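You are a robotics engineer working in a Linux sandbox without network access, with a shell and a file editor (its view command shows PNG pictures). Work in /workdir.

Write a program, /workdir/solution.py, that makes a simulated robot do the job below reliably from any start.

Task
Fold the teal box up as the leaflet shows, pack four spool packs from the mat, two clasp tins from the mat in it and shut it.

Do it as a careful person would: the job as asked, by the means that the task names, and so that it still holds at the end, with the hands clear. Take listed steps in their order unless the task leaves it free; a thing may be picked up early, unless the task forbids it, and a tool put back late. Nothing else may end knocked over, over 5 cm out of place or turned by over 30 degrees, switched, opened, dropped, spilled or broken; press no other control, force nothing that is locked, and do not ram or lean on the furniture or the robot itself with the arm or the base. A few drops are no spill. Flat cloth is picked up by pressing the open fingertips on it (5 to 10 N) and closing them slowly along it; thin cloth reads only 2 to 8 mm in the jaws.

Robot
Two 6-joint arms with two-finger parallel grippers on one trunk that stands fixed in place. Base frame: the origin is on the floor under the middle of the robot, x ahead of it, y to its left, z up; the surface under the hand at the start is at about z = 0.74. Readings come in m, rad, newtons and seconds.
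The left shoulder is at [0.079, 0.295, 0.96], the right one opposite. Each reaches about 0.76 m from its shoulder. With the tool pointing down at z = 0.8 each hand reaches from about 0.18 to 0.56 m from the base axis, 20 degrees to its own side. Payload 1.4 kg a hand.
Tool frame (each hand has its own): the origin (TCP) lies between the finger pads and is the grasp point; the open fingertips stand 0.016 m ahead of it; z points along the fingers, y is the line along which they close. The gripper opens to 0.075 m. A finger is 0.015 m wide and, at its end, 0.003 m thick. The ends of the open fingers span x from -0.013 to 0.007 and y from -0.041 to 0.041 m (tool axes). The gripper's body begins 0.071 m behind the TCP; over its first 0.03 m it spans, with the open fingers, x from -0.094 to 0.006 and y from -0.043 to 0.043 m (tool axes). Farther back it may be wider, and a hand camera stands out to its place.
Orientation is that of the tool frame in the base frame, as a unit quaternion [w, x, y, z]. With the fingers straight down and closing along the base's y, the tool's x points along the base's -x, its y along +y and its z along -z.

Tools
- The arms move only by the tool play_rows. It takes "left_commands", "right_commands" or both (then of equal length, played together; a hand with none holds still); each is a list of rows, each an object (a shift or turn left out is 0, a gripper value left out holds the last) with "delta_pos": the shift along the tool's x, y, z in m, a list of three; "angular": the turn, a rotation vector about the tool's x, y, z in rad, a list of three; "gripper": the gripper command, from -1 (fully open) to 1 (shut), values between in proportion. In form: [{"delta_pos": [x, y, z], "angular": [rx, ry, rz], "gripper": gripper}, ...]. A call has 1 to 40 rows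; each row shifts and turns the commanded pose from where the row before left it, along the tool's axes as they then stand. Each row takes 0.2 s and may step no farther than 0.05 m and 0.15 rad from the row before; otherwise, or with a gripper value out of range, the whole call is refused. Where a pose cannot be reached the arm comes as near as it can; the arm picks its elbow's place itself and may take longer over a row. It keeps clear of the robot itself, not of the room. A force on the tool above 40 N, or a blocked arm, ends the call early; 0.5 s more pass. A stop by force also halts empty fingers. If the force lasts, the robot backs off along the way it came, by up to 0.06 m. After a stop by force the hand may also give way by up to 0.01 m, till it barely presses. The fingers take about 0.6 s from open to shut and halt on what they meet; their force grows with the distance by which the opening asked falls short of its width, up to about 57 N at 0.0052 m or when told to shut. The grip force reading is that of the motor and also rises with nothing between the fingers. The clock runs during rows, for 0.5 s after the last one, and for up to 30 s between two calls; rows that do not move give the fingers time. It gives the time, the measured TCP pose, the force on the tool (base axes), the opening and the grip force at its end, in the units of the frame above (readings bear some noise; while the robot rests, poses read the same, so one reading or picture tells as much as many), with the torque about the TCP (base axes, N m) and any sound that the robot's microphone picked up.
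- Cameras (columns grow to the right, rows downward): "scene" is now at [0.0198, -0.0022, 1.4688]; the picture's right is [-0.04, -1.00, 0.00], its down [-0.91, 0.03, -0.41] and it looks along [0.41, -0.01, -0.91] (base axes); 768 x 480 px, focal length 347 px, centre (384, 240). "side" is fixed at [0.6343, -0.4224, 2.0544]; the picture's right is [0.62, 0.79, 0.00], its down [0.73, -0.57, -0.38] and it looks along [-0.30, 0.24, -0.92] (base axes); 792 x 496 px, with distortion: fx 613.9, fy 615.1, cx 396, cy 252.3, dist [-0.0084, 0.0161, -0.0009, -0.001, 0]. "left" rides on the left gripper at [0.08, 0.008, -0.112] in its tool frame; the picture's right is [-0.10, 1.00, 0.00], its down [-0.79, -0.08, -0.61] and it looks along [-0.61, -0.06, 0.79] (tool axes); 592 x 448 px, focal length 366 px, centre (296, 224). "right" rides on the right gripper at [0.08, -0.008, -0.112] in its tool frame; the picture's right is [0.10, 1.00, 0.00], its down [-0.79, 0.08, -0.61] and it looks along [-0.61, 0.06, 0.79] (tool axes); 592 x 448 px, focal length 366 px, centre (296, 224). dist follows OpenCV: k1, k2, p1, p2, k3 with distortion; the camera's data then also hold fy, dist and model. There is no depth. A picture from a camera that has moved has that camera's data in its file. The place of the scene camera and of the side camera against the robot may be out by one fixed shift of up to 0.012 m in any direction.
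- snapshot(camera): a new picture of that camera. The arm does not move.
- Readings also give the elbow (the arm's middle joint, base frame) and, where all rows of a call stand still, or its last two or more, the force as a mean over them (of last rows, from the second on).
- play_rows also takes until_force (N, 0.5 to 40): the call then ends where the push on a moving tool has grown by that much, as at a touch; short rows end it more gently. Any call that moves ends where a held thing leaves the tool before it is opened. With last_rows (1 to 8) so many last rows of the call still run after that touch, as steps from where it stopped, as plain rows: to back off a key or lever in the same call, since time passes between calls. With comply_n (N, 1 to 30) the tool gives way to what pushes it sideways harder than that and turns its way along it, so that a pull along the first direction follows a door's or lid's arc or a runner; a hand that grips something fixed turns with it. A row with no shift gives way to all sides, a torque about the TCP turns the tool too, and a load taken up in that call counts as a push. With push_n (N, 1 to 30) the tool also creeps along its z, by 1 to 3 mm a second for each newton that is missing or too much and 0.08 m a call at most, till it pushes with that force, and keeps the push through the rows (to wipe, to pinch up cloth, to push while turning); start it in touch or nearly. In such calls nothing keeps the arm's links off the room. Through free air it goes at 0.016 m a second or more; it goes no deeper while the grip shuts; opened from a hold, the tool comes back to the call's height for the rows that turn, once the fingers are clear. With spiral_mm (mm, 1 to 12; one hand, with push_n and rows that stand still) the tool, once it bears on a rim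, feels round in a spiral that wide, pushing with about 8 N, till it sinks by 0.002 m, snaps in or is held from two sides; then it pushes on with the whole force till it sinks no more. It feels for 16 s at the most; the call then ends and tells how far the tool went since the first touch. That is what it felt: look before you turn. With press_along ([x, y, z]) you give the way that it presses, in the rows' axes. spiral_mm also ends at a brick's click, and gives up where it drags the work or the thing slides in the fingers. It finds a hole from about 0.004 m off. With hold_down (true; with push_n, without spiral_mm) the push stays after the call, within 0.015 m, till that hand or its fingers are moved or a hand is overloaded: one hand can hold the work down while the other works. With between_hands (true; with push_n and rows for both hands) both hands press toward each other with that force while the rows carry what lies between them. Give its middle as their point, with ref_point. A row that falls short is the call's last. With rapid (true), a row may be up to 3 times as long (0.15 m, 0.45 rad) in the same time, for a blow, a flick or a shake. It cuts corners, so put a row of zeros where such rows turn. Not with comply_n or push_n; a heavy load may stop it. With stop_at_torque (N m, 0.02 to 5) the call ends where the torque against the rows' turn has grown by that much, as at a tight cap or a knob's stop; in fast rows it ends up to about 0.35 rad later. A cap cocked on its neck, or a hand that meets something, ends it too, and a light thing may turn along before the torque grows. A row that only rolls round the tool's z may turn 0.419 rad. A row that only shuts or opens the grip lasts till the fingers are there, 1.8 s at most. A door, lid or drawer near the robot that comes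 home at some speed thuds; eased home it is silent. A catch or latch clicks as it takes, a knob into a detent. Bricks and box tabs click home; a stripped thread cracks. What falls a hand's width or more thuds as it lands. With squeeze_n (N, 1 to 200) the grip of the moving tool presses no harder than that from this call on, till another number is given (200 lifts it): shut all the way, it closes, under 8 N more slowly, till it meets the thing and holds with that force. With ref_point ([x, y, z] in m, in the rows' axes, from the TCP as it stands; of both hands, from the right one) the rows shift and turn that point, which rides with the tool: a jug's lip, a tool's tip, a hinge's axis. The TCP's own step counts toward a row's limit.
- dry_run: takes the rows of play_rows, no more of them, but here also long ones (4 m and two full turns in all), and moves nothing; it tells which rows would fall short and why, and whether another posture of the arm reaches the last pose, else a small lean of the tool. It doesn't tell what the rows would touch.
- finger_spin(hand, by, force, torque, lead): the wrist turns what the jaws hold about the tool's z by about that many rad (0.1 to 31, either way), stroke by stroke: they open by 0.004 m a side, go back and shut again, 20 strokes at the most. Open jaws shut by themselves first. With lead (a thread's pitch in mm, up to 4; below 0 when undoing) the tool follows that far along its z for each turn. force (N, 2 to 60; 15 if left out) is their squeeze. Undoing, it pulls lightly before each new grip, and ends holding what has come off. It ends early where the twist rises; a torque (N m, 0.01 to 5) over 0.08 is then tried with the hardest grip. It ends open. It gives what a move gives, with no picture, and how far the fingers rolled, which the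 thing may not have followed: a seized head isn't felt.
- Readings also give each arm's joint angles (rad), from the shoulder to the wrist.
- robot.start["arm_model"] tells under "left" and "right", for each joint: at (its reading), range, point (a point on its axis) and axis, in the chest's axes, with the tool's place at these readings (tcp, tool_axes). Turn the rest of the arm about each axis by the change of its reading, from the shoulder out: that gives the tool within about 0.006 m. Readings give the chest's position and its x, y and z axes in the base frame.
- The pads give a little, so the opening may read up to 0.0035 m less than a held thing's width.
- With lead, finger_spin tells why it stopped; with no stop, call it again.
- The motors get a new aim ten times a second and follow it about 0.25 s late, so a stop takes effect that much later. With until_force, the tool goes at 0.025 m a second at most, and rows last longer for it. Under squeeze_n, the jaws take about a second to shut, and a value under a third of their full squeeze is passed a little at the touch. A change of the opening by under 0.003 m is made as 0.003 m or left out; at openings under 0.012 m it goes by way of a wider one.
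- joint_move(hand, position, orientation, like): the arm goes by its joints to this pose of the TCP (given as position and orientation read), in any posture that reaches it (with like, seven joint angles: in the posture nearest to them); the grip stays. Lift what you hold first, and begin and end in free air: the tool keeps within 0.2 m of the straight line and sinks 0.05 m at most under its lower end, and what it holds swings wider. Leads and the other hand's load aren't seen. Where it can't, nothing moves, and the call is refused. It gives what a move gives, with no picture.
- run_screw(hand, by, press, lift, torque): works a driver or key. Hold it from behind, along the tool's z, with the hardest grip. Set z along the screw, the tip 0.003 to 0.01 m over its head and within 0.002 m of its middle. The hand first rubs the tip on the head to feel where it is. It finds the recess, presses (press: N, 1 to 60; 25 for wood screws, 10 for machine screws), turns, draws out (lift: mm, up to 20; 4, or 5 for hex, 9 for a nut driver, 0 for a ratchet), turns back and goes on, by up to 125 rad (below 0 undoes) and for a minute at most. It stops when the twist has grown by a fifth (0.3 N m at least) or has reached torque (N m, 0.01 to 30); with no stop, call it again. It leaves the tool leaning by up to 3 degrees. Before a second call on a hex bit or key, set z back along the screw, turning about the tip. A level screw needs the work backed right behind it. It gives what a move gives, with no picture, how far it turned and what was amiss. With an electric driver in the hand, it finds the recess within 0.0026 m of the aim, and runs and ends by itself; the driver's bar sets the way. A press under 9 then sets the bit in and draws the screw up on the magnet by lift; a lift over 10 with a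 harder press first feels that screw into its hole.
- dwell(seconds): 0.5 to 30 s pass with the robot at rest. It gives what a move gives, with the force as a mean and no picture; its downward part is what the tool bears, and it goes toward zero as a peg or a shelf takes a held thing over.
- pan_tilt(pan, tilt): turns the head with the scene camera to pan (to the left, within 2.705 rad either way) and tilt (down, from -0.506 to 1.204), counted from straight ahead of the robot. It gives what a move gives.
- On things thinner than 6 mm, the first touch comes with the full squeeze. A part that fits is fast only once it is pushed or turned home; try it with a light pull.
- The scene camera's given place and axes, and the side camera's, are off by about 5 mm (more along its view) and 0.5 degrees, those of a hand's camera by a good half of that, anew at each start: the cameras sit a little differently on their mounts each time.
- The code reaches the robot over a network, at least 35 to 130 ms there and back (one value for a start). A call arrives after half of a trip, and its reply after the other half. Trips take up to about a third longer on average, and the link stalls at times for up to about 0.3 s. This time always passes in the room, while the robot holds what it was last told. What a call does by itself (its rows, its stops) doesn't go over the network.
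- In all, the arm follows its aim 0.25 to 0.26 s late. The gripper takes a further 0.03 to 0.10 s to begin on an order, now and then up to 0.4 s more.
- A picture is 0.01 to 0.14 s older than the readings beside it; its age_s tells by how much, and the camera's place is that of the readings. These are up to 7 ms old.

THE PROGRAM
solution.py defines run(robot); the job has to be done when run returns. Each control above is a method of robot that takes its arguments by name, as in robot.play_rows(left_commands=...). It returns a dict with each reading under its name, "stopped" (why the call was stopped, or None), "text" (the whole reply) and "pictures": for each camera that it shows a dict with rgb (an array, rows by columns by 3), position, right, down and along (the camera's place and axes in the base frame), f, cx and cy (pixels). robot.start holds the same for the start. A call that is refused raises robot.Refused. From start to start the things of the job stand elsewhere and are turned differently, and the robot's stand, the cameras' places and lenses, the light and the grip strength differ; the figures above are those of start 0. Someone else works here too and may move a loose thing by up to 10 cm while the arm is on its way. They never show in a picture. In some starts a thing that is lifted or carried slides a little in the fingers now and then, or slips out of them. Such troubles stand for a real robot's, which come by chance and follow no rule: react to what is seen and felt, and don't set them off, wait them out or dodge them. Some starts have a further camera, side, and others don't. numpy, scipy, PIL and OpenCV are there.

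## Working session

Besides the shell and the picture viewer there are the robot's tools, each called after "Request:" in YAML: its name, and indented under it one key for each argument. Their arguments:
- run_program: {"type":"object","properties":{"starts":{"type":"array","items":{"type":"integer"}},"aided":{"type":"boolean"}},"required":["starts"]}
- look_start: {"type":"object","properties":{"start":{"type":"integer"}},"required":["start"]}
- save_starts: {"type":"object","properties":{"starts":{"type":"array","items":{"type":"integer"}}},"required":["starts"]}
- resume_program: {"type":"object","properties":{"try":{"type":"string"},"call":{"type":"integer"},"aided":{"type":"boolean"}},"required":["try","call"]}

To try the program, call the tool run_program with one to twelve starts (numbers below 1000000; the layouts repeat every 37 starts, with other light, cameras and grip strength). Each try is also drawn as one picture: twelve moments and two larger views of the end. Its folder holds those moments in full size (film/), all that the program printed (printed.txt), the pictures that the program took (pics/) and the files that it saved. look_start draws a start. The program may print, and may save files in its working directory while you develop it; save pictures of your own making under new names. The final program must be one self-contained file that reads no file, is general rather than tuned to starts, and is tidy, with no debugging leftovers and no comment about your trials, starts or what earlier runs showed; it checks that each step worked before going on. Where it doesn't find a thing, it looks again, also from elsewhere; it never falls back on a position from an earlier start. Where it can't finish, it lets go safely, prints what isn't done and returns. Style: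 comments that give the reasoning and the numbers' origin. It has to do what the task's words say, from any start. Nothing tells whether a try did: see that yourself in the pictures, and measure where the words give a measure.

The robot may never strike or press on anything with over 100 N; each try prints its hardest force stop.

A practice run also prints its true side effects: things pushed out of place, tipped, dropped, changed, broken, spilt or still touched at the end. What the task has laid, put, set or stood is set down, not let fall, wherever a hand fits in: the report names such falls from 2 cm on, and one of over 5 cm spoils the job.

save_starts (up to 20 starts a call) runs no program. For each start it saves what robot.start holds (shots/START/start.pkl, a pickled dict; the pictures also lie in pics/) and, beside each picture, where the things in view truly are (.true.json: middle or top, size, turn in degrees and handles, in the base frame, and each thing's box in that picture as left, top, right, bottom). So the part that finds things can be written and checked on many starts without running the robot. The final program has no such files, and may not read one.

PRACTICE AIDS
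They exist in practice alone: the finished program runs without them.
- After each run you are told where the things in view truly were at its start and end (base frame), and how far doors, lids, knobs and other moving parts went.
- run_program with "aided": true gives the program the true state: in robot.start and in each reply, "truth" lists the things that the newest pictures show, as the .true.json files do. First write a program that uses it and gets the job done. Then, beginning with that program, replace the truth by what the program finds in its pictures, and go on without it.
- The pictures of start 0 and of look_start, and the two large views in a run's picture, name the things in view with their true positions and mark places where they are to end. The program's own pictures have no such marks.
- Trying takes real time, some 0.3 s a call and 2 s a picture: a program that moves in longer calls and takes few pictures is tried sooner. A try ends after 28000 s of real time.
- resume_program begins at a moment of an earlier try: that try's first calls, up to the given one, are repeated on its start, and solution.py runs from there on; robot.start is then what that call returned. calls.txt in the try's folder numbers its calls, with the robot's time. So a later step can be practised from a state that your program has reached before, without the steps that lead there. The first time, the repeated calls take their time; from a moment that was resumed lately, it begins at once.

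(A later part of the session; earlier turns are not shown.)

Request:
run_program:
  starts: [9,0,13,26]
  aided: true

```text
start 9: the program ran to its end; ended at 363 s after 140 calls; force stops 0; side effects: none; picture: runs/098_start9/film.png
truly, at the start (base frame, m): teal box middle [0.397, -0.143, 0.741], turned -173.0 degrees; spool pack middle [0.456, 0.171, 0.759], turned -85.0 degrees; teal box inside top [0.397, -0.145, 0.743], turned -173.0 degrees; spool pack middle [0.368, 0.173, 0.759], turned -96.0 degrees; spool pack middle [0.371, 0.267, 0.759], turned -87.0 degrees; spool pack middle [0.459, 0.265, 0.759], turned -93.0 degrees; clasp tin middle [0.544, 0.169, 0.756], turned -91.0 degrees; clasp tin middle [0.547, 0.263, 0.756], turned -91.0 degrees; teal box right front ear middle [0.262, -0.046, 0.741], turned to -0.0 degrees (shut 90.0, open 0.0); teal box wall top middle [0.38, -0.001, 0.741], turned to -0.0 degrees (shut 90.0, open 0.0); teal box front wall middle [0.384, -0.03, 0.741], turned to -0.0 degrees (shut 90.0, open 0.0); teal box inner wall middle [0.377, 0.028, 0.741], turned to -0.0 degrees (shut 90.0, open 0.0); teal box right side middle [0.275, -0.157, 0.741], turned to 0.0 degrees (shut 90.0, open 0.0); mat middle [0.457, 0.218, 0.742], turned -91.0 degrees; teal box right back ear middle [0.288, -0.269, 0.741], turned to 0.0 degrees (shut 90.0, open 0.0); teal box left front ear middle [0.506, -0.017, 0.741], turned to -0.0 degrees (shut 90.0, open 0.0)
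truly, at the end (base frame, m): teal box middle [0.362, -0.154, 0.741], turned -177.0 degrees; spool pack middle [0.456, 0.171, 0.759], turned -85.0 degrees; teal box inside top [0.362, -0.156, 0.743], turned -177.0 degrees; spool pack middle [0.368, 0.173, 0.759], turned -96.0 degrees; spool pack middle [0.371, 0.267, 0.759], turned -87.0 degrees; spool pack middle [0.459, 0.265, 0.759], turned -93.0 degrees; clasp tin middle [0.544, 0.169, 0.756], turned -91.0 degrees; clasp tin middle [0.547, 0.263, 0.756], turned -91.0 degrees; teal box right lid wing middle [0.262, -0.385, 0.742], turned to 0.0 degrees (shut 90.0, open 0.0); teal box lid flap middle [0.38, -0.479, 0.741], turned to 0.0 degrees (shut 90.0, open 0.0); teal box lid middle [0.374, -0.375, 0.742], turned to -0.0 degrees (shut 90.0, open 0.0); teal box right back ear middle [0.245, -0.274, 0.742], turned to 0.1 degrees (shut 90.0, open 0.0); teal box back wall middle [0.368, -0.267, 0.742], turned to 0.0 degrees (shut 90.0, open 0.0); teal box left lid wing middle [0.487, -0.372, 0.742], turned to 0.1 degrees (shut 90.0, open 0.0); mat middle [0.457, 0.218, 0.742], turned -91.0 degrees
truly, parts that move: teal box right front ear turns from 90 (shut) to 0 (open) degrees: -0 at the start, -0 to -0 on the way, -0 at the end; teal box wall top turns from 90 (shut) to 0 (open) degrees: -0 at the start, -0 to -0 on the way, -0 at the end; teal box front wall turns from 90 (shut) to 0 (open) degrees: -0 at the start, -0 to 0.1 on the way, 0 at the end; teal box inner wall turns from 90 (shut) to 0 (open) degrees: -0 at the start, -0 to -0 on the way, -0 at the end; teal box right side turns from 90 (shut) to 0 (open) degrees: 0 at the start, 0 to 0.1 on the way, 0.1 at the end; teal box right back ear turns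 from 90 (shut) to 0 (open) degrees: 0 at the start, 0 to 0.2 on the way, 0.1 at the end; teal box left front ear turns from 90 (shut) to 0 (open) degrees: -0 at the start, -0 to 0.2 on the way, 0.2 at the end; teal box right lid wing turns from 90 (shut) to 0 (open) degrees: 0 at the start, 0 to 0 on the way, 0 at the end
140 Not done: the side walls are not up.
fW0 fW0 fW0 fW-0 fW1 fW-0 | [364 -162 4] ffe=2 nfe=-4 fbe=2 nbe=-3 wt=-3 470s

start 0: the program ran to its end; ended at 496 s after 187 calls; force stops 1, the hardest at 40 N; side effects: none; picture: runs/098_start0/film.png
truly, at the start (base frame, m): teal box middle [0.339, -0.163, 0.741], turned 158.0 degrees; spool pack middle [0.359, 0.207, 0.759], turned -101.0 degrees; teal box inside top [0.338, -0.165, 0.743], turned 158.0 degrees; spool pack middle [0.272, 0.22, 0.759], turned -95.0 degrees; spool pack middle [0.257, 0.127, 0.759], turned -104.0 degrees; spool pack middle [0.344, 0.114, 0.759], turned -93.0 degrees; clasp tin middle [0.431, 0.1, 0.756], turned -99.0 degrees; clasp tin middle [0.446, 0.193, 0.756], turned -99.0 degrees; teal box front wall middle [0.382, -0.059, 0.741], turned to -0.0 degrees (shut 90.0, open 0.0); teal box right side middle [0.225, -0.116, 0.741], turned to 0.0 degrees (shut 90.0, open 0.0); teal box right front ear middle [0.268, -0.013, 0.741], turned to -0.0 degrees (shut 90.0, open 0.0); teal box wall top middle [0.393, -0.031, 0.741], turned to -0.0 degrees (shut 90.0, open 0.0); teal box inner wall middle [0.404, -0.004, 0.741], turned to -0.0 degrees (shut 90.0, open 0.0); mat middle [0.352, 0.16, 0.742], turned -99.0 degrees; teal box back wall middle [0.296, -0.268, 0.741], turned to -0.0 degrees (shut 90.0, open 0.0); teal box right back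 ear middle [0.182, -0.221, 0.741], turned to 0.0 degrees (shut 90.0, open 0.0)
truly, at the end (base frame, m): teal box middle [0.382, -0.161, 0.742], turned 156.0 degrees; spool pack middle [0.359, 0.207, 0.759], turned -101.0 degrees; teal box inside top [0.382, -0.163, 0.743], turned 156.0 degrees; spool pack middle [0.272, 0.22, 0.759], turned -95.0 degrees; spool pack middle [0.257, 0.127, 0.759], turned -104.0 degrees; spool pack middle [0.374, 0.11, 0.759], turned -93.0 degrees; clasp tin middle [0.431, 0.1, 0.756], turned -99.0 degrees; clasp tin middle [0.446, 0.193, 0.756], turned -99.0 degrees; teal box lid flap middle [0.248, -0.457, 0.742], turned to 0.1 degrees (shut 90.0, open 0.0); teal box lid middle [0.29, -0.363, 0.741], turned to 0.0 degrees (shut 90.0, open 0.0); teal box left lid wing middle [0.392, -0.412, 0.742], turned to 0.2 degrees (shut 90.0, open 0.0); teal box right lid wing middle [0.187, -0.319, 0.742], turned to 0.2 degrees (shut 90.0, open 0.0); teal box left back ear middle [0.432, -0.307, 0.767], turned to -11.8 degrees (shut 90.0, open 0.0); teal box back wall middle [0.335, -0.264, 0.742], turned to -0.0 degrees (shut 90.0, open 0.0); teal box right back ear middle [0.225, -0.213, 0.75], turned to 0.4 degrees (shut 90.0, open 0.0); mat middle [0.352, 0.16, 0.742], turned -99.0 degrees
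truly, parts that move: teal box front wall turns from 90 (shut) to 0 (open) degrees: -0 at the start, -0 to 0.6 on the way, 0 at the end; teal box right side turns from 90 (shut) to 0 (open) degrees: 0 at the start, 0 to 44.5 on the way, 19.4 at the end; teal box right front ear turns from 90 (shut) to 0 (open) degrees: -0 at the start, -0 to 0.3 on the way, 0.3 at the end; teal box wall top turns from 90 (shut) to 0 (open) degrees: -0 at the start, -0.1 to 0.4 on the way, 0.3 at the end; teal box inner wall turns from 90 (shut) to 0 (open) degrees: -0 at the start, -0.1 to 0.4 on the way, 0.3 at the end; teal box back wall turns from 90 (shut) to 0 (open) degrees: -0 at the start, -0.7 to 0.1 on the way, -0 at the end; teal box right back ear turns from 90 (shut) to 0 (open) degrees: 0 at the start, 0 to 0.5 on the way, 0.4 at the end; teal box lid flap turns from 90 (shut) to 0 (open) degrees: 0 at the start, 0 to 0.1 on the way, 0.1 at the end
157 near wall: stopped in row 3 (right hand): the force on the tool passed its limit at 40 N (the readings are fro
187 Not done: the side walls are not up.
fW3 fW15 fW21 fW-21 fW-20 fW-17 fW-17 nW2 nW18 fW-15 | [374 -157 -25] fW=-15 nW=18 ffe=13 fbe=14 nbe=-2 FW=-2 wt=6 BW=-2 lid=3 ng=9 685s

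start 13: the program ran to its end; ended at 243 s after 97 calls; force stops 0; side effects: none; picture: runs/098_start13/film.png
truly, at the start (base frame, m): teal box middle [0.489, -0.252, 0.741], turned 159.0 degrees; spool pack middle [0.607, 0.055, 0.759], turned 82.0 degrees; teal box inside top [0.489, -0.254, 0.743], turned 159.0 degrees; spool pack middle [0.54, 0.165, 0.759], turned 84.0 degrees; spool pack middle [0.626, 0.147, 0.759], turned 73.0 degrees; spool pack middle [0.52, 0.072, 0.759], turned 76.0 degrees; clasp tin middle [0.434, 0.09, 0.756], turned 78.0 degrees; clasp tin middle [0.453, 0.182, 0.756], turned 78.0 degrees; mat middle [0.53, 0.118, 0.742], turned 78.0 degrees; teal box right front ear middle [0.415, -0.103, 0.741], turned to -0.0 degrees (shut 90.0, open 0.0); teal box right side middle [0.375, -0.208, 0.741], turned to 0.0 degrees (shut 90.0, open 0.0); teal box right back ear middle [0.334, -0.313, 0.741], turned to 0.0 degrees (shut 90.0, open 0.0); teal box front wall middle [0.53, -0.146, 0.741], turned to -0.0 degrees (shut 90.0, open 0.0); teal box inner wall middle [0.552, -0.091, 0.741], turned to -0.0 degrees (shut 90.0, open 0.0); teal box wall top middle [0.541, -0.119, 0.741], turned to -0.0 degrees (shut 90.0, open 0.0); teal box back wall middle [0.448, -0.358, 0.741], turned to -0.0 degrees (shut 90.0, open 0.0)
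truly, at the end (base frame, m): teal box middle [0.483, -0.25, 0.742], turned 159.0 degrees; spool pack middle [0.607, 0.055, 0.759], turned 82.0 degrees; teal box inside top [0.483, -0.251, 0.743], turned 159.0 degrees; spool pack middle [0.54, 0.165, 0.759], turned 84.0 degrees; spool pack middle [0.626, 0.147, 0.759], turned 73.0 degrees; spool pack middle [0.52, 0.072, 0.759], turned 76.0 degrees; clasp tin middle [0.434, 0.09, 0.756], turned 78.0 degrees; clasp tin middle [0.453, 0.182, 0.756], turned 78.0 degrees; teal box right lid wing middle [0.297, -0.419, 0.741], turned to 0.0 degrees (shut 90.0, open 0.0); teal box lid flap middle [0.366, -0.553, 0.742], turned to 0.0 degrees (shut 90.0, open 0.0); teal box lid middle [0.403, -0.456, 0.741], turned to 0.0 degrees (shut 90.0, open 0.0); teal box right back ear middle [0.329, -0.311, 0.751], turned to 0.0 degrees (shut 90.0, open 0.0); teal box back wall middle [0.442, -0.356, 0.742], turned to -0.0 degrees (shut 90.0, open 0.0); teal box left lid wing middle [0.507, -0.5, 0.741], turned to -0.0 degrees (shut 90.0, open 0.0); teal box right side middle [0.37, -0.206, 0.751], turned to 19.9 degrees (shut 90.0, open 0.0); teal box left back ear middle [0.557, -0.399, 0.742], turned to 0.2 degrees (shut 90.0, open 0.0)
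truly, parts that move: teal box right front ear turns from 90 (shut) to 0 (open) degrees: -0 at the start, -0 to -0 on the way, 0 at the end; teal box right side turns from 90 (shut) to 0 (open) degrees: 0 at the start, 0 to 46.9 on the way, 19.9 at the end; teal box right back ear turns from 90 (shut) to 0 (open) degrees: 0 at the start, 0 to 0.1 on the way, 0 at the end; teal box front wall turns from 90 (shut) to 0 (open) degrees: -0 at the start, -0 to 0.1 on the way, 0.1 at the end; teal box inner wall turns from 90 (shut) to 0 (open) degrees: -0 at the start, -0 to -0 on the way, -0 at the end; teal box wall top turns from 90 (shut) to 0 (open) degrees: -0 at the start, -0 to -0 on the way, -0 at the end; teal box back wall turns from 90 (shut) to 0 (open) degrees: -0 at the start, -0 to 0.1 on the way, -0 at the end; teal box right lid wing turns from 90 (shut) to 0 (open) degrees: 0 at the start, 0 to 0 on the way, 0 at the end
97 Not done: the side walls are not up.
nW5 nW21 | [471 -238 -21] nW=21 327s

start 26: the program ran to its end; ended at 256 s after 106 calls; force stops 0; side effects: none; picture: runs/098_start26/film.png
truly, at the start (base frame, m): teal box middle [0.488, -0.292, 0.741], turned -167.0 degrees; spool pack middle [0.475, 0.092, 0.759], turned -78.0 degrees; teal box inside top [0.489, -0.294, 0.743], turned -167.0 degrees; spool pack middle [0.562, 0.105, 0.759], turned -84.0 degrees; spool pack middle [0.488, -0.001, 0.759], turned -87.0 degrees; spool pack middle [0.575, 0.012, 0.759], turned -76.0 degrees; clasp tin middle [0.649, 0.118, 0.756], turned -82.0 degrees; clasp tin middle [0.662, 0.025, 0.756], turned -82.0 degrees; teal box right front ear middle [0.343, -0.211, 0.741], turned to -0.0 degrees (shut 90.0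, open 0.0); teal box inner wall middle [0.449, -0.124, 0.741], turned to -0.0 degrees (shut 90.0, open 0.0); teal box wall top middle [0.456, -0.153, 0.741], turned to -0.0 degrees (shut 90.0, open 0.0); teal box front wall middle [0.463, -0.182, 0.741], turned to -0.0 degrees (shut 90.0, open 0.0); teal box right side middle [0.368, -0.32, 0.741], turned to 0.0 degrees (shut 90.0, open 0.0); teal box left front ear middle [0.583, -0.155, 0.741], turned to -0.0 degrees (shut 90.0, open 0.0); teal box right back ear middle [0.394, -0.43, 0.741], turned to 0.0 degrees (shut 90.0, open 0.0); mat middle [0.568, 0.059, 0.742], turned -82.0 degrees
truly, at the end (base frame, m): teal box middle [0.505, -0.391, 0.742], turned -162.0 degrees; spool pack middle [0.475, 0.092, 0.759], turned -78.0 degrees; teal box inside top [0.505, -0.392, 0.743], turned -162.0 degrees; spool pack middle [0.562, 0.105, 0.759], turned -84.0 degrees; spool pack middle [0.488, -0.001, 0.759], turned -87.0 degrees; spool pack middle [0.575, 0.012, 0.759], turned -76.0 degrees; clasp tin middle [0.649, 0.118, 0.756], turned -82.0 degrees; clasp tin middle [0.662, 0.025, 0.756], turned -82.0 degrees; teal box right side middle [0.389, -0.427, 0.751], turned to 19.7 degrees (shut 90.0, open 0.0); teal box right back ear middle [0.423, -0.535, 0.751], turned to 0.1 degrees (shut 90.0, open 0.0); teal box right front ear middle [0.355, -0.32, 0.75], turned to 0.0 degrees (shut 90.0, open 0.0); teal box right lid wing middle [0.465, -0.639, 0.742], turned to 0.1 degrees (shut 90.0, open 0.0); teal box back wall middle [0.539, -0.499, 0.742], turned to -0.0 degrees (shut 90.0, open 0.0); teal box front wall middle [0.47, -0.283, 0.742], turned to 0.1 degrees (shut 90.0, open 0.0); teal box wall top middle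 [0.461, -0.254, 0.742], turned to -0.1 degrees (shut 90.0, open 0.0); teal box lid middle [0.571, -0.602, 0.741], turned to 0.0 degrees (shut 90.0, open 0.0)
truly, parts that move: teal box right front ear turns from 90 (shut) to 0 (open) degrees: -0 at the start, -0 to 0.1 on the way, 0 at the end; teal box inner wall turns from 90 (shut) to 0 (open) degrees: -0 at the start, -0 to -0 on the way, -0 at the end; teal box wall top turns from 90 (shut) to 0 (open) degrees: -0 at the start, -0.1 to -0 on the way, -0.1 at the end; teal box front wall turns from 90 (shut) to 0 (open) degrees: -0 at the start, -0 to 0.2 on the way, 0.1 at the end; teal box right side turns from 90 (shut) to 0 (open) degrees: 0 at the start, 0 to 46.9 on the way, 19.7 at the end; teal box left front ear turns from 90 (shut) to 0 (open) degrees: -0 at the start, -0 to -0 on the way, -0 at the end; teal box right back ear turns from 90 (shut) to 0 (open) degrees: 0 at the start, 0 to 0.1 on the way, 0.1 at the end; teal box right lid wing turns from 90 (shut) to 0 (open) degrees: 0 at the start, 0 to 0.1 on the way, 0.1 at the end
106 Not done: the side walls are not up.
d nW3 nW19 | [505 -385 18] nW=19 FW=-2 wt=2 347s
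```

```bash
cd /workdir; grep -v "travel" runs/098_start9/log.txt | cut -c1-220 | head -60; cat /tmp/w/simall.txt
```

```text
STAGE survey
1 5s survey:857<run:2215 L(264 473 996) e(-2 -1 -1) g75.0/0 F(1 -1 -4) R(224 -512 997) e(-4 -1 1) g75.0/0 F(5 -5 3) [397 -143 7] 
STAGE calibrate
CAL left True [ 1.4 -0.9 -0.4  0.2 -2.  -5.5] [-4.6 -4.2 -2. ]
39 LOOK [399 -150 7] nfe=-2 nbe=-3 | err [0 0 0] nbe=-3 | items 6 0 ov 0.99 3s/142s
CAL right True [ 0.8 -1.6  0.1 -5.9  0.4 -2.7] [-21.1 -12.4  -0.3]
74 LOOK [399 -150 7] nfe=-3 nbe=-4 FW=2 wt=-2 | err [0 -0 0] nbe=-4 | items 6 0 ov 0.99 5s/251s
STAGE raise_sides
STEP far wall m=1.35 s=1.05 r-1,0 fW=12
78 195s land:1381<prise:1398 R(112 3 6) e(-5 3 -3) g75.0/0 F(-3 -0 3) [397 -143 7] 
79 198s land:1383<prise:1398 R(110 4 4) e(-11 4 6) g74.4/0 F(-13 -2 24) [397 -143 7] 
80 200s prise:1400<crack:1409 R(114 2 3) e(3 2 6) g63.4/7 F(-4 -1 12) [395 -143 6] fW=2
81 203s prise:1403<crack:1409 R(113 3 13) e(0 3 5) g61.6/0 F(9 1 8) [395 -143 6] 
82 207s let_go:1391<crack:1410 R(113 -2 63) e(0 -2 -0) g74.8/0 F(-1 1 -4) [395 -143 6] 
85 LOOK [397 -150 7] nfe=-3 nbe=-3 FW=2 wt=-2 | err [-0 0 0] nbe=-3 | items 6 0 ov 0.99 11s/288s
STEP far wall m=1.58 s=0.99 r+1,30 fW=12
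89 224s land:1381<lift:1416 R(122 4 9) e(-1 4 -0) g65.8/0 F(1 -0 3) [395 -143 6] 
90 226s land:1383<lift:1416 R(120 5 4) e(-4 5 7) g65.8/0 F(-11 -2 14) [395 -143 6] 
91 229s lift:1419<stroke:1471 R(123 4 5) e(-1 4 7) g46.9/7 F(-6 -1 15) [394 -143 6] 
92 235s lift:1423<stroke:1471 R(105 3 22) e(-11 3 5) g45.1/0 F(-4 -3 16) [382 -144 6] 
93 238s let_go:1391<lift:1424 R(119 -1 64) e(1 -1 1) g75.0/0 F(-1 1 -4) [384 -143 5] 
96 LOOK [386 -150 6] nfe=-3 nbe=-3 wt=-3 | err [0 -1 1] nbe=-3 | items 6 0 ov 0.99 9s/330s
STEP far wall m=2.21 s=1.15 r-1,0 fW=12
100 255s land:1381<prise:1398 R(113 3 8) e(-4 3 -2) g75.0/0 F(-1 -1 2) [384 -143 5] 
101 258s land:1383<prise:1398 R(116 2 2) e(-5 2 4) g74.1/0 F(-13 -2 26) [386 -143 5] 
102 260s prise:1400<crack:1409 R(117 3 3) e(0 3 6) g66.0/14 F(7 1 12) [387 -143 5] 
103 264s prise:1403<crack:1409 R(113 1 11) e(-3 1 3) g55.7/0 F(8 1 8) [386 -143 5] 
104 268s let_go:1391<crack:1410 R(116 -2 64) e(0 -2 1) g75.0/0 F(-1 0 -4) [385 -143 5] 
107 LOOK [387 -150 5] ffe=2 nfe=-3 fbe=2 nbe=-3 wt=-3 | err [0 0 0] nbe=-3 | items 6 0 ov 0.99 9s/367s
STEP far wall m=1.92 s=1.14 r-1,0 fW=12
111 285s land:1381<lift:1416 R(122 9 12) e(-1 9 2) g66.0/0 F(1 1 4) [385 -143 5] 
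112 287s land:1383<lift:1416 R(121 9 2) e(-2 9 5) g66.0/0 F(2 0 12) [385 -143 5] 
113 289s lift:1419<stroke:1471 R(123 9 3) e(-1 9 5) g47.7/8 F(-7 -1 18) [385 -143 5] 
114 295s lift:1423<stroke:1471 R(102 4 20) e(-14 4 3) g45.8/0 F(-3 -0 15) [368 -149 5] 
115 298s let_go:1391<lift:1424 R(114 -1 64) e(-1 -1 1) g74.6/0 F(-2 -0 -4) [373 -149 4] 
118 LOOK [375 -156 5] nfe=-3 fbe=2 nbe=-3 FW=2 wt=-3 | err [0 -0 0] nbe=-3 | items 6 0 ov 0.99 8s/403s
STEP far wall m=2.09 s=1.15 r-1,0 fW=12
122 314s land:1381<prise:1398 R(116 7 10) e(-1 7 1) g74.6/0 F(2 1 3) [373 -149 4] 
123 318s land:1383<prise:1398 R(112 6 0) e(-6 6 3) g73.9/0 F(-9 -2 27) [373 -149 4] 
124 319s prise:1400<crack:1409 R(113 5 3) e(1 5 5) g68.9/11 F(13 1 12) [375 -149 4] fW=2
125 323s prise:1403<crack:1409 R(112 5 13) e(-0 5 4) g61.2/0 F(9 1 7) [372 -150 4] 
126 326s let_go:1391<crack:1410 R(112 0 64) e(0 0 1) g75.0/0 F(-1 1 -4) [371 -150 4] 
129 LOOK [373 -157 4] nfe=-3 nbe=-3 FW=2 wt=-3 | err [0 -0 -0] nbe=-3 | items 6 0 ov 0.99 10s/436s
STEP far wall m=2.02 s=1.15 r-1,0 fW=13
133 343s land:1381<lift:1416 R(121 9 10) e(-2 9 1) g66.0/0 F(0 -1 3) [371 -150 4] 
134 345s land:1383<lift:1416 R(122 9 1) e(-2 9 4) g66.0/0 F(-8 -1 9) [371 -150 4] 
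135 348s lift:1419<stroke:1471 R(124 8 3) e(0 8 5) g46.0/5 F(-8 -2 11) [370 -150 4] fW=2
136 353s lift:1423<stroke:1471 R(110 5 21) e(-8 5 4) g44.4/0 F(-5 -2 19) [361 -154 4] 
137 357s let_go:1391<lift:1424 R(124 -0 65) e(1 -0 2) g75.0/0 F(-1 0 -4) [362 -154 3] 
140 LOOK [364 -162 4] ffe=2 nfe=-4 fbe=2 nbe=-3 wt=-3 | err [-0 -1 0] nbe=-3 | items 6 0 ov 0.99 9s/470s
PRINT Not done: the side walls are not up.
STEPS fW0 fW0 fW0 fW-0 fW1 fW-0
0 ok edge 0.183 steps,slides,relays [24, 8, 1] worst (0.78, 'near front ear') bad 0 rows 5257 cpu 70
1 ok edge 0.280 steps,slides,relays [24, 8, 1] worst (0.91, 'far back ear') bad 0 rows 5200 cpu 59
2 FAIL the side walls are not up edge 0.278 steps,slides,relays [3, 1, 0] worst (0.77, 'far wall') bad 0 rows 413 cpu 1
3 ok edge 0.199 steps,slides,relays [24, 9, 1] worst (0.76, 'far wing') bad 0 rows 5368 cpu 89
4 ok edge 0.235 steps,slides,relays [24, 8, 0] worst (0.72, 'front wall') bad 0 rows 5220 cpu 72
5 ok edge 0.238 steps,slides,relays [24, 7, 1] worst (0.59, 'near wall') bad 0 rows 5216 cpu 71
6 ok edge 0.218 steps,slides,relays [24, 7, 4] worst (1.12, 'far wing') bad 0 rows 5514 cpu 77
7 FAIL the side walls are not up edge 0.279 steps,slides,relays [2, 1, 0] worst (1.19, 'near wall') bad 0 rows 307 cpu 1
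8 FAIL the side walls are not up edge 0.328 steps,slides,relays [2, 1, 0] worst (1.34, 'near wall') bad 0 rows 328 cpu 1
9 ok edge 0.233 steps,slides,relays [24, 10, 2] worst (0.68, 'near back ear') bad 0 rows 5521 cpu 68
10 ok edge 0.231 steps,slides,relays [24, 7, 1] worst (0.65, 'near wall') bad 0 rows 5152 cpu 63
11 ok edge 0.241 steps,slides,relays [24, 14, 0] worst (0.39, 'near wall') bad 1 rows 5321 cpu 102
12 ok edge 0.192 steps,slides,relays [24, 7, 2] worst (0.81, 'far back ear') bad 0 rows 5234 cpu 75
13 ok edge 0.319 steps,slides,relays [24, 13, 2] worst (0.93, 'near wall') bad 0 rows 5799 cpu 84
14 FAIL the side walls are not up edge 0.282 steps,slides,relays [3, 0, 0] worst (0.73, 'near wall') bad 0 rows 338 cpu 1
15 FAIL the side walls are not up edge 0.228 steps,slides,relays [2, 0, 0] worst (0.79, 'near wall') bad 0 rows 251 cpu 1
16 FAIL the side walls are not up edge 0.320 steps,slides,relays [2, 0, 0] worst (2.27, 'near wall') bad 0 rows 231 cpu 1
17 FAIL the side walls are not up edge 0.333 steps,slides,relays [2, 1, 0] worst (1.16, 'near wall') bad 0 rows 324 cpu 1
18 FAIL the side walls are not up edge 0.330 steps,slides,relays [2, 1, 0] worst (2.24, 'near wall') bad 0 rows 321 cpu 1
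19 FAIL the side walls are not up edge 0.280 steps,slides,relays [2, 1, 0] worst (1.28, 'near wall') bad 0 rows 315 cpu 1
20 FAIL the side walls are not up edge 0.330 steps,slides,relays [2, 2, 0] worst (1.79, 'near wall') bad 0 rows 398 cpu 2
21 ok edge 0.237 steps,slides,relays [24, 6, 0] worst (0.73, 'far front ear') bad 0 rows 4973 cpu 53
22 FAIL the side walls are not up edge 0.339 steps,slides,relays [1, 1, 0] worst (1.9, 'near wall') bad 0 rows 215 cpu 1
23 ok edge 0.285 steps,slides,relays [24, 9, 0] worst (0.67, 'far front ear') bad 0 rows 5236 cpu 64
24 ok edge 0.191 steps,slides,relays [24, 8, 1] worst (0.76, 'near back ear') bad 0 rows 5256 cpu 69
25 ok edge 0.219 steps,slides,relays [24, 8, 2] worst (0.75, 'near back ear') bad 0 rows 5317 cpu 59
26 FAIL the side walls are not up edge 0.330 steps,slides,relays [2, 1, 0] worst (1.35, 'near wall') bad 0 rows 264 cpu 1
27 FAIL the side walls are not up edge 0.316 steps,slides,relays [2, 0, 0] worst (2.54, 'near wall') bad 0 rows 233 cpu 1
28 ok edge 0.226 steps,slides,relays [24, 9, 1] worst (1.24, 'near wall') bad 0 rows 5329 cpu 74
29 FAIL the side walls are not up edge 0.382 steps,slides,relays [2, 2, 0] worst (0.12, 'near wall') bad 0 rows 403 cpu 2
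30 FAIL the side walls are not up edge 0.278 steps,slides,relays [3, 1, 0] worst (0.58, 'far wall') bad 0 rows 440 cpu 2
31 ok edge 0.185 steps,slides,relays [24, 9, 1] worst (0.91, 'far front ear') bad 0 rows 5302 cpu 85
32 ok edge 0.192 steps,slides,relays [24, 10, 0] worst (0.66, 'near wing') bad 0 rows 5183 cpu 83
33 ok edge 0.232 steps,slides,relays [24, 8, 1] worst (0.94, 'near front ear') bad 0 rows 5337 cpu 72
34 FAIL the side walls are not up edge 0.334 steps,slides,relays [2, 0, 0] worst (0.98, 'near wall') bad 0 rows 236 cpu 1
35 ok edge 0.188 steps,slides,relays [24, 9, 0] worst (0.64, 'far front ear') bad 0 rows 5123 cpu 68
```

```bash
cd /workdir; for s in 0 13 26; do echo == $s; grep -E "^STEP|LOOK|CAL|PRINT|!" runs/098_start$s/log.txt | cut -c1-220; done
```

```text
== 0
CAL left True [ 0.4 -1.   0.5  0.2 -0.1  2.7] [-6.1  1.1 -1.6]
38 LOOK [330 -158 -23] nfe=-6 fbe=3 nbe=-8 | err [0 0 0] fbe=3 nbe=-8 | items 6 0 ov 0.98 3s/137s
CAL right True [-0.5 -0.6  0.5 -4.9 -0.2  2.3] [-25.5   8.5   6.1]
73 LOOK [330 -158 -23] nfe=-7 fbe=4 nbe=-10 | err [0 0 -0] fbe=4 nbe=-10 | items 6 0 ov 0.98 3s/264s
STEP far wall m=2.72 s=1.15 r+1,0 fW=11
84 LOOK [332 -159 -23] fW=3 nfe=-7 fbe=5 nbe=-11 wt=-2 iw=2 | err [1 1 1] fbe=5 nbe=-11 | items 6 0 ov 0.98 10s/303s
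STEP far wall m=2.14 s=1.15 r+1,0 fW=15
95 LOOK [327 -156 -22] fW=15 ffe=2 nfe=-9 fbe=9 nbe=-13 FW=-3 iw=3 lid=2 | err [1 1 0] fbe=9 nbe=-14 lid=2 | items 6 0 ov 0.98 10s/346s
STEP far wall m=2.53 s=1.15 r+1,0 fW=27
102    ! stopped in row 16 (right hand): the held thing left the tool; the commanded pose is now the measured one None
107 LOOK [327 -156 -22] fW=21 nW=-2 ffe=5 nfe=-9 fbe=11 nbe=-15 FW=-3 iw=3 BW=-2 lid=3 | err [1 0 -0] fbe=11 nbe=-15 BW=-2 lid=3 | items 6 0 ov 0.98 9s/384s
STEP far wall m=2.67 s=1.15 r+1,0 fW=89
118 LOOK [341 -154 -23] fW=-21 ffe=12 nfe=-6 fbe=13 nbe=-10 iw=3 BW=-2 lid=2 | err [0 -0 1] fbe=25 nbe=-10 BW=-2 lid=2 | items 6 0 ov 0.98 9s/432s
STEP far wall m=1.97 s=1.15 r+1,0 fW=-9
129 LOOK [343 -155 -23] fW=-20 nW=2 ffe=13 nfe=-4 fbe=13 nbe=-8 iw=2 lid=2 ng=2 | err [0 -1 0] fbe=25 nbe=-9 lid=2 ng=2 | items 6 0 ov 0.98 8s/467s
STEP far wall m=2.24 s=1.10 r+1,15 fW=-8
140 LOOK [358 -156 -23] fW=-17 ffe=13 nfe=-2 fbe=14 nbe=-8 iw=2 BW=-2 lid=2 fl=-2 ng=6 | err [-0 -0 0] fbe=26 nbe=-8 BW=-2 lid=2 fl=-2 ng=6 | items 6 0 ov 0.98 10s/507s
STEP far wall m=1.72 s=1.06 r+1,15 fW=-5
151 LOOK [360 -156 -24] fW=-17 nW=2 ffe=14 fbe=14 nbe=-7 iw=3 ng=8 | err [-0 -1 1] fbe=26 nbe=-8 ng=8 | items 6 0 ov 0.98 10s/545s
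STEP near wall m=1.48 s=1.07 r-1,0 nW=14
157    ! stopped in row 3 (right hand): the force on the tool passed its limit at 40 N (the readings are from after the stop); the commanded pose is now the measured one None
PRINT near wall: stopped in row 3 (right hand): the force on the tool passed its limit at 40 N (the readings are from after the stop); the commanded pose is now the measured one
165 LOOK [359 -156 -24] fW=-16 nW=2 ffe=14 fbe=14 nbe=-7 wt=4 iw=3 lid=2 fl=-2 ng=9 | err [-0 -1 1] fbe=26 nbe=-8 lid=2 fl=-2 ng=8 | items 6 0 ov 0.98 13s/581s
STEP near wall m=1.61 s=1.09 r-1,0 nW=14
176 LOOK [357 -155 -24] fW=-17 nW=18 ffe=14 fbe=13 nbe=-4 wt=5 BW=-3 lid=4 ng=10 | err [1 -1 1] fbe=25 nbe=-4 BW=-3 lid=4 ng=10 | items 6 0 ov 0.99 12s/633s
STEP far wall m=2.25 s=1.05 r+1,30 fW=-5
187 LOOK [374 -157 -25] fW=-15 nW=18 ffe=13 fbe=14 nbe=-2 FW=-2 wt=6 BW=-2 lid=3 ng=9 | err [1 -1 0] fbe=26 nbe=-3 BW=-2 lid=3 ng=9 | items 6 0 ov 0.99 12s/685s
PRINT Not done: the side walls are not up.
STEPS fW3 fW15 fW21 fW-21 fW-20 fW-17 fW-17 nW2 nW18 fW-15
== 13
CAL left True [-0.2 -1.8 -0.3  0.7  3.8  3.3] [-15.6  -1.   -6.7]
39 LOOK [477 -240 -21] nW=2 | err [0 0 0] nW=2 | items 6 0 ov 0.99 3s/134s
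CAL right True [ 0.4 -1.  -0.3 -3.2  1.3  5.7] [-25.4   0.8  -0.9]
75 LOOK [477 -240 -21] nW=2 | err [-0 0 0] nW=2 | items 6 0 ov 0.99 5s/247s
STEP near wall m=0.49 s=0.49 r-1,0 nW=14
86 LOOK [475 -240 -21] nW=5 | err [-1 0 -0] nW=2 | items 6 0 ov 0.99 9s/286s
STEP near wall m=0.65 s=0.55 r-1,30 nW=17
97 LOOK [471 -238 -21] nW=21 | err [-1 0 0] nW=2 | items 6 0 ov 0.99 9s/327s
PRINT Not done: the side walls are not up.
STEPS nW5 nW21
== 26
CAL left True [ 0.4 -1.4 -0.2 -0.3  0.7  0.3] [-8.2  2.1 -4.7]
38 LOOK [488 -286 13] ffe=-2 nfe=-2 nbe=-2 | err [0 0 0] nfe=-2 nbe=-2 | items 6 0 ov 0.98 5s/126s
CAL right True [ 0.3 -1.2  0.3  0.2 -0.9  2.9] [ 2.5  5.7 -1.4]
74 LOOK [488 -286 13] nfe=-2 nbe=-2 | err [0 0 -0] nfe=-2 nbe=-2 | items 6 0 ov 0.99 4s/246s
STEP drag m=5.33 s=1.13 r+1,0 [513 -400 13] 
84 LOOK [509 -385 17] nfe=-2 nbe=-2 iw=-2 | err [0 -0 -0] nfe=-2 nbe=-2 | items 6 0 ov 0.98 7s/278s
STEP near wall m=1.32 s=1.05 r+1,0 nW=13
95 LOOK [509 -385 17] nW=3 nfe=-2 nbe=-2 | err [0 -0 -0] nfe=-3 nbe=-2 | items 6 0 ov 0.98 8s/310s
STEP near wall m=1.57 s=0.99 r+1,30 nW=15
106 LOOK [505 -385 18] nW=19 FW=-2 wt=2 | err [0 0 -1] FW=-2 wt=2 | items 6 0 ov 0.99 9s/347s
PRINT Not done: the side walls are not up.
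STEPS d nW3 nW19
```

```bash
cd /workdir; for s in 0 13 26; do echo == $s; grep -E "^STEP|land|prise|lift|erect|overb" runs/098_start$s/log.txt | grep -v travel | cut -c1-150 | head -$([ $s = 0 ] && echo 27 || echo 14); done; grep -n "def valley" -A16 dev/f*.py | tail -36 | cut -c1-260
```

```text
== 0
STEP far wall m=2.72 s=1.15 r+1,0 fW=11
77 200s land:1381<prise:1398 R(115 4 10) e(-2 4 1) g74.4/0 F(1 -0 3) [339 -163 -22] 
78 203s land:1383<prise:1398 R(114 1 1) e(-5 1 4) g73.9/0 F(-10 -5 26) [339 -164 -22] 
79 205s prise:1400<crack:1409 R(115 2 3) e(0 2 5) g69.1/12 F(11 3 14) [341 -164 -22] 
80 209s prise:1403<crack:1409 R(113 2 13) e(-0 2 5) g67.5/11 F(9 3 15) [340 -164 -22] fW=23
STEP far wall m=2.14 s=1.15 r+1,0 fW=15
88 229s land:1381<lift:1416 R(122 3 10) e(-1 3 0) g66.1/0 F(-1 1 2) [340 -164 -23] fW=5
89 231s land:1383<lift:1416 R(119 0 1) e(-5 0 3) g66.1/0 F(-2 -1 13) [340 -164 -23] fW=5
90 234s lift:1419<stroke:1471 R(119 1 1) e(-5 1 3) g59.4/8 F(-1 -2 14) [343 -165 -23] fW=5
91 239s lift:1423<stroke:1471 R(107 0 25) e(-4 0 4) g48.6/12 F(0 -1 21) [332 -162 -22] fW=46
92 243s let_go:1391<lift:1424 R(121 -3 63) e(2 -3 -0) g73.8/0 F(-0 1 -4) [335 -162 -22] fW=19
STEP far wall m=2.53 s=1.15 r+1,0 fW=27
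99 260s land:1381<lift:1416 R(121 3 10) e(-2 3 1) g65.8/0 F(-0 0 3) [335 -162 -22] fW=19
100 262s land:1383<lift:1416 R(117 -1 1) e(-8 -1 4) g65.6/0 F(-8 -6 11) [335 -162 -22] fW=19
101 265s lift:1419<stroke:1471 R(119 1 2) e(-4 1 4) g48.2/14 F(6 2 10) [335 -161 -22] fW=20
103 271s lift:1423<stroke:1471 R(111 -3 24) e(-2 -3 6) g43.8/6 F(2 0 24) L(-310 552 259) e(-4 -5 1) g0.0/43 F(1 1 1) [335 -161 -22] fW=66
104 275s let_go:1391<lift:1424 R(126 -4 61) e(2 -4 -2) g74.6/0 F(1 0 -4) [335 -161 -21] fW=34
STEP far wall m=2.67 s=1.15 r+1,0 fW=89
111 292s erect:1442<stroke:1473 R(122 3 10) e(-2 3 1) g66.6/0 F(1 0 2) [335 -161 -21] fW=34
112 294s erect:1444<stroke:1473 R(119 1 1) e(-5 1 0) g66.9/1 F(-9 -5 6) [335 -161 -21] fW=34
113 298s erect:1450<stroke:1473 R(87 -0 22) e(-9 -0 -9) g2.1/58 F(7 5 -3) [326 -160 -21 T4] fW=82 nW=2
114 307s overbend:1430<erect:1451 R(64 4 10) e(-4 4 -7) g2.4/57 F(-0 1 10) [312 -152 -20] fW=146 ffe=-27 fbe=-27
115 311s overbend:1431<erect:1451 R(99 -3 80) e(2 -3 1) g40.2/0 F(-0 0 -3) [350 -159 -23] fW=85 ffe=-12 fbe=-12
STEP far wall m=1.97 s=1.15 r+1,0 fW=-9
122 328s land:1381<prise:1398 R(115 3 11) e(-2 3 2) g75.0/0 F(-0 -1 3) [350 -159 -23] fW=85 ffe=-12 fbe=-12
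123 331s land:1383<prise:1398 R(112 1 1) e(-7 1 4) g74.4/0 F(-8 -6 25) [350 -159 -23] fW=85 ffe=-12 fbe=-12
124 334s prise:1400<crack:1409 R(110 1 2) e(-2 1 5) g60.2/0 F(9 3 16) [353 -160 -23] fW=85 ffe=-12 fbe=-12
== 13
STEP near wall m=0.49 s=0.49 r-1,0 nW=14
79 194s land:1381<prise:1398 R(-119 0 10) e(-2 0 0) g74.9/0 F(0 1 3) [489 -252 -21] 
80 197s land:1383<prise:1398 R(-120 -1 1) e(-6 -1 3) g74.9/0 F(-1 1 28) [489 -252 -21] 
81 199s prise:1400<crack:1409 R(-122 0 2) e(-2 0 4) g58.3/9 F(1 4 14) [486 -251 -21] 
82 202s prise:1403<crack:1409 R(-123 -1 10) e(-1 -1 3) g57.4/12 F(-11 -3 23) [486 -251 -21] nW=19
STEP near wall m=0.65 s=0.55 r-1,30 nW=17
90 223s land:1381<lift:1416 R(-124 -0 10) e(-1 -0 0) g66.0/0 F(0 0 4) [488 -252 -21] nW=3
91 225s land:1383<lift:1416 R(-124 1 5) e(-2 1 7) g66.0/0 F(2 -3 21) [488 -252 -21] nW=3
92 227s lift:1419<stroke:1471 R(-124 2 5) e(-0 2 7) g48.7/10 F(-1 -1 17) [486 -250 -22] nW=2
93 233s lift:1423<stroke:1471 R(-117 0 24) e(0 0 6) g48.7/9 F(-10 -1 20) [486 -250 -22] nW=47
94 236s let_go:1391<lift:1424 R(-128 1 63) e(-0 1 0) g73.4/0 F(0 -2 -5) [483 -250 -21] nW=20
STEPS nW5 nW21
== 26
STEP drag m=5.33 s=1.13 r+1,0 [513 -400 13] 
STEP near wall m=1.32 s=1.05 r+1,0 nW=13
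88 213s land:1381<prise:1398 R(-116 2 11) e(1 2 1) g74.8/0 F(-0 -2 4) [509 -391 17] 
89 216s land:1383<prise:1398 R(-120 3 -2) e(-3 3 0) g74.5/0 F(3 -1 27) [509 -391 17] 
90 218s prise:1400<crack:1409 R(-124 2 1) e(-4 2 3) g56.8/10 F(-0 -1 14) [507 -392 17] 
91 222s prise:1403<crack:1409 R(-124 3 8) e(-0 3 1) g56.0/14 F(-10 4 23) [507 -392 17] nW=18
STEP near wall m=1.57 s=0.99 r+1,30 nW=15
99 238s land:1381<lift:1416 R(-124 2 9) e(-1 2 -0) g66.1/0 F(-0 -2 4) [509 -391 17] nW=2
100 240s land:1383<lift:1416 R(-125 1 4) e(-3 1 6) g65.8/0 F(-4 3 19) [509 -391 17] nW=2
101 242s lift:1419<stroke:1471 R(-123 -0 4) e(1 -0 6) g49.3/8 F(2 -0 13) [509 -391 17] nW=3
102 248s lift:1423<stroke:1471 R(-115 1 22) e(1 1 4) g48.7/10 F(-11 2 18) [509 -391 17] nW=47
103 251s let_go:1391<lift:1424 R(-128 0 64) e(-0 0 1) g73.4/0 F(-1 2 -4) [505 -391 18] nW=20
STEPS d nW3 nW19
dev/f5.py-121-        go(W[k:k+(dbg or 99)],gv=1,w=0.11); tel2(b,C,' up',h)
dev/f5.py-122-        if A.gf<2: t=C.inner(A)[2]; break
dev/f5.py-123-    d=C.inner(A)[0]
dev/f5.py-124-    go([at(d,t*0.8,g+0.025,N/3,z),at(d,t*0.5,OPEN,0,0.003),at(d,2,OPEN,0,0.008)],gv=0.012,w=0.14); tel2(b,C,'   off',h)
dev/f5.py:125:def valley(b,h,C,top,r=0.003,N=22,H=4,first=True,dbg=0,step=2.0):
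dev/f5.py-126-    A=b.arm[h]; go=lambda x,**kw: b.go(**{h:x},**kw); z=-0.004; at=C.straddle; d=0.012; g0=C.L+0.020; both=lambda g:-np.degrees(0.003/g); t0=both(g0)
dev/f5.py-127-    if first: b.jgo(**{h:at(d,t0,g0,0,0.03)})
dev/f5.py-128-    go(at(d,t0,g0,0,0.008),v=0.01,gv=0.012); e1=C.inner(A)[0]-d
dev/f5.py-129-    go([at(d-e1,t0,g0,0,z),at(d-e1,t0,g0,N,z,k=0.75)],v=0.008); tel2(b,C,'down',h); dt=0
dev/f5.py-130-    for dd in(0.004,0.0005,-r):
dev/f5.py-131-        _,_,t,g=C.inner(A); dt+=np.clip(both(g)+0.3-t,-1,1); N+=np.clip(0.7*(26-A.F[2]),-4,3); N=min(N,28); g=C.L+dd; t0=both(g)+dt; cmd=g-0.002
dev/f5.py-132-        go([at(dd,t0,g,N,z,k=0.9,cmd=cmd,H=H)]*2,gv=0.0045,squeeze_n=200); tel2(b,C,'shut N%.0f dt%.1f'%(N,dt),h)
dev/f5.py-133-    W=[at(-r*np.cos(D(t-t0)),t,g,N+0.1*t,z+r*np.sin(D(t-t0)),cmd=cmd,H=H) for t in np.arange(t0,top,step)]; t=top
dev/f5.py-134-    for k in range(0,len(W),dbg or 99):
dev/f5.py-135-        go(W[k:k+(dbg or 99)],gv=1,w=0.11); tel2(b,C,' up',h)
dev/f5.py-136-        if A.gf<2: t=C.inner(A)[2]; break
dev/f5.py-137-    d=C.inner(A)[0]
dev/f5.py-138-    go([at(d,t*0.8,g+0.025,N/3,z),at(d,t*0.5,OPEN,0,0.003),at(d,2,OPEN,0,0.008)],gv=0.012,w=0.14); tel2(b,C,'   off',h)
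--
dev/f6.py:33:def valley(b,h,C,th0,top,first=False,N=14,S=12,H=3):
dev/f6.py-34-    go=lambda x,**kw: b.go(**{h:x},**kw); z=-0.004; out=C.L*np.cos(D(th0)); g0=C.L+0.016
dev/f6.py-35-    d,t0=land(b,h,C,0.008,g0,6,first,C.L*np.sin(D(th0))); g=out-0.002; cmd=g-0.002
dev/f6.py-36-    go([C.at(0,t0,g+0.003,6,z,k=0.6,H=1),C.at(-0.002,t0,g,N,z,cmd=cmd,H=H)]+[C.at(-0.002,t0,g,N,z,cmd=cmd,H=H)]*2,gv=0.0045,squeeze_n=S); tell(b,C,'shut',h)
dev/f6.py-37-    d,_,_,g=C.inner(b.arm[h]); W=[C.at(d,t,g,N,z,cmd=cmd,H=H) for t in np.linspace(t0,top,int(top/3)+2)[1:]]
dev/f6.py-38-    go(W+[W[-1]]*8,gv=1,squeeze_n=S); tell(b,C,' valley',h); letgo(b,h,C,N)
dev/f6.py-39-def erect(b,h,C,th0,top,first=False,hold=3,dbg=0):
dev/f6.py-40-    A=b.arm[h]; go=lambda x,**kw: b.go(**{h:x},**kw); out=C.L*np.cos(D(th0)); o=min(0.026,C.L*np.sin(D(th0))-0.001); z0=C.L*np.sin(D(th0))-0.001-o; g0=out+0.020; t=-2
dev/f6.py-41-    if first: b.jgo(**{h:C.at(0.008,t,g0,0,0.03+C.L*np.sin(D(th0)))})
dev/f6.py-42-    go(C.at(0.008,t,g0,0,z0+0.008),v=0.01,gv=0.012); e=C.inner(A)[0]-0.008; go(C.at(0.008-e,t,g0,3*(z0==0),z0-0.003),v=0.008)
dev/f6.py-43-    W=[]
dev/f6.py-44-    for g in np.r_[np.arange(g0-0.004,0.004,-0.0035),0.003]:
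dev/f6.py-45-        th=max(D(th0),np.arctan2(o,g-0.003)); x=min(C.L*np.cos(th)+0.0015,(out+g)/2+0.002) if th>D(th0) else (out+g)/2+0.001
dev/f6.py-46-        W.append(C.at(g-x,t,g,4,C.L*np.sin(th)-o-0.007,k=0))
dev/f6.py-47-    for k in range(0,len(W),dbg or 99):
dev/f6.py-48-        go(W[k:k+(dbg or 99)],gv=1,squeeze_n=200); tell(b,C,' erect',h)
dev/f6.py-49-    r=C.L-o-0.003; W=[C.grip(t,r,0,4) for t in np.linspace(0,top,int(top/5)+2)]
```

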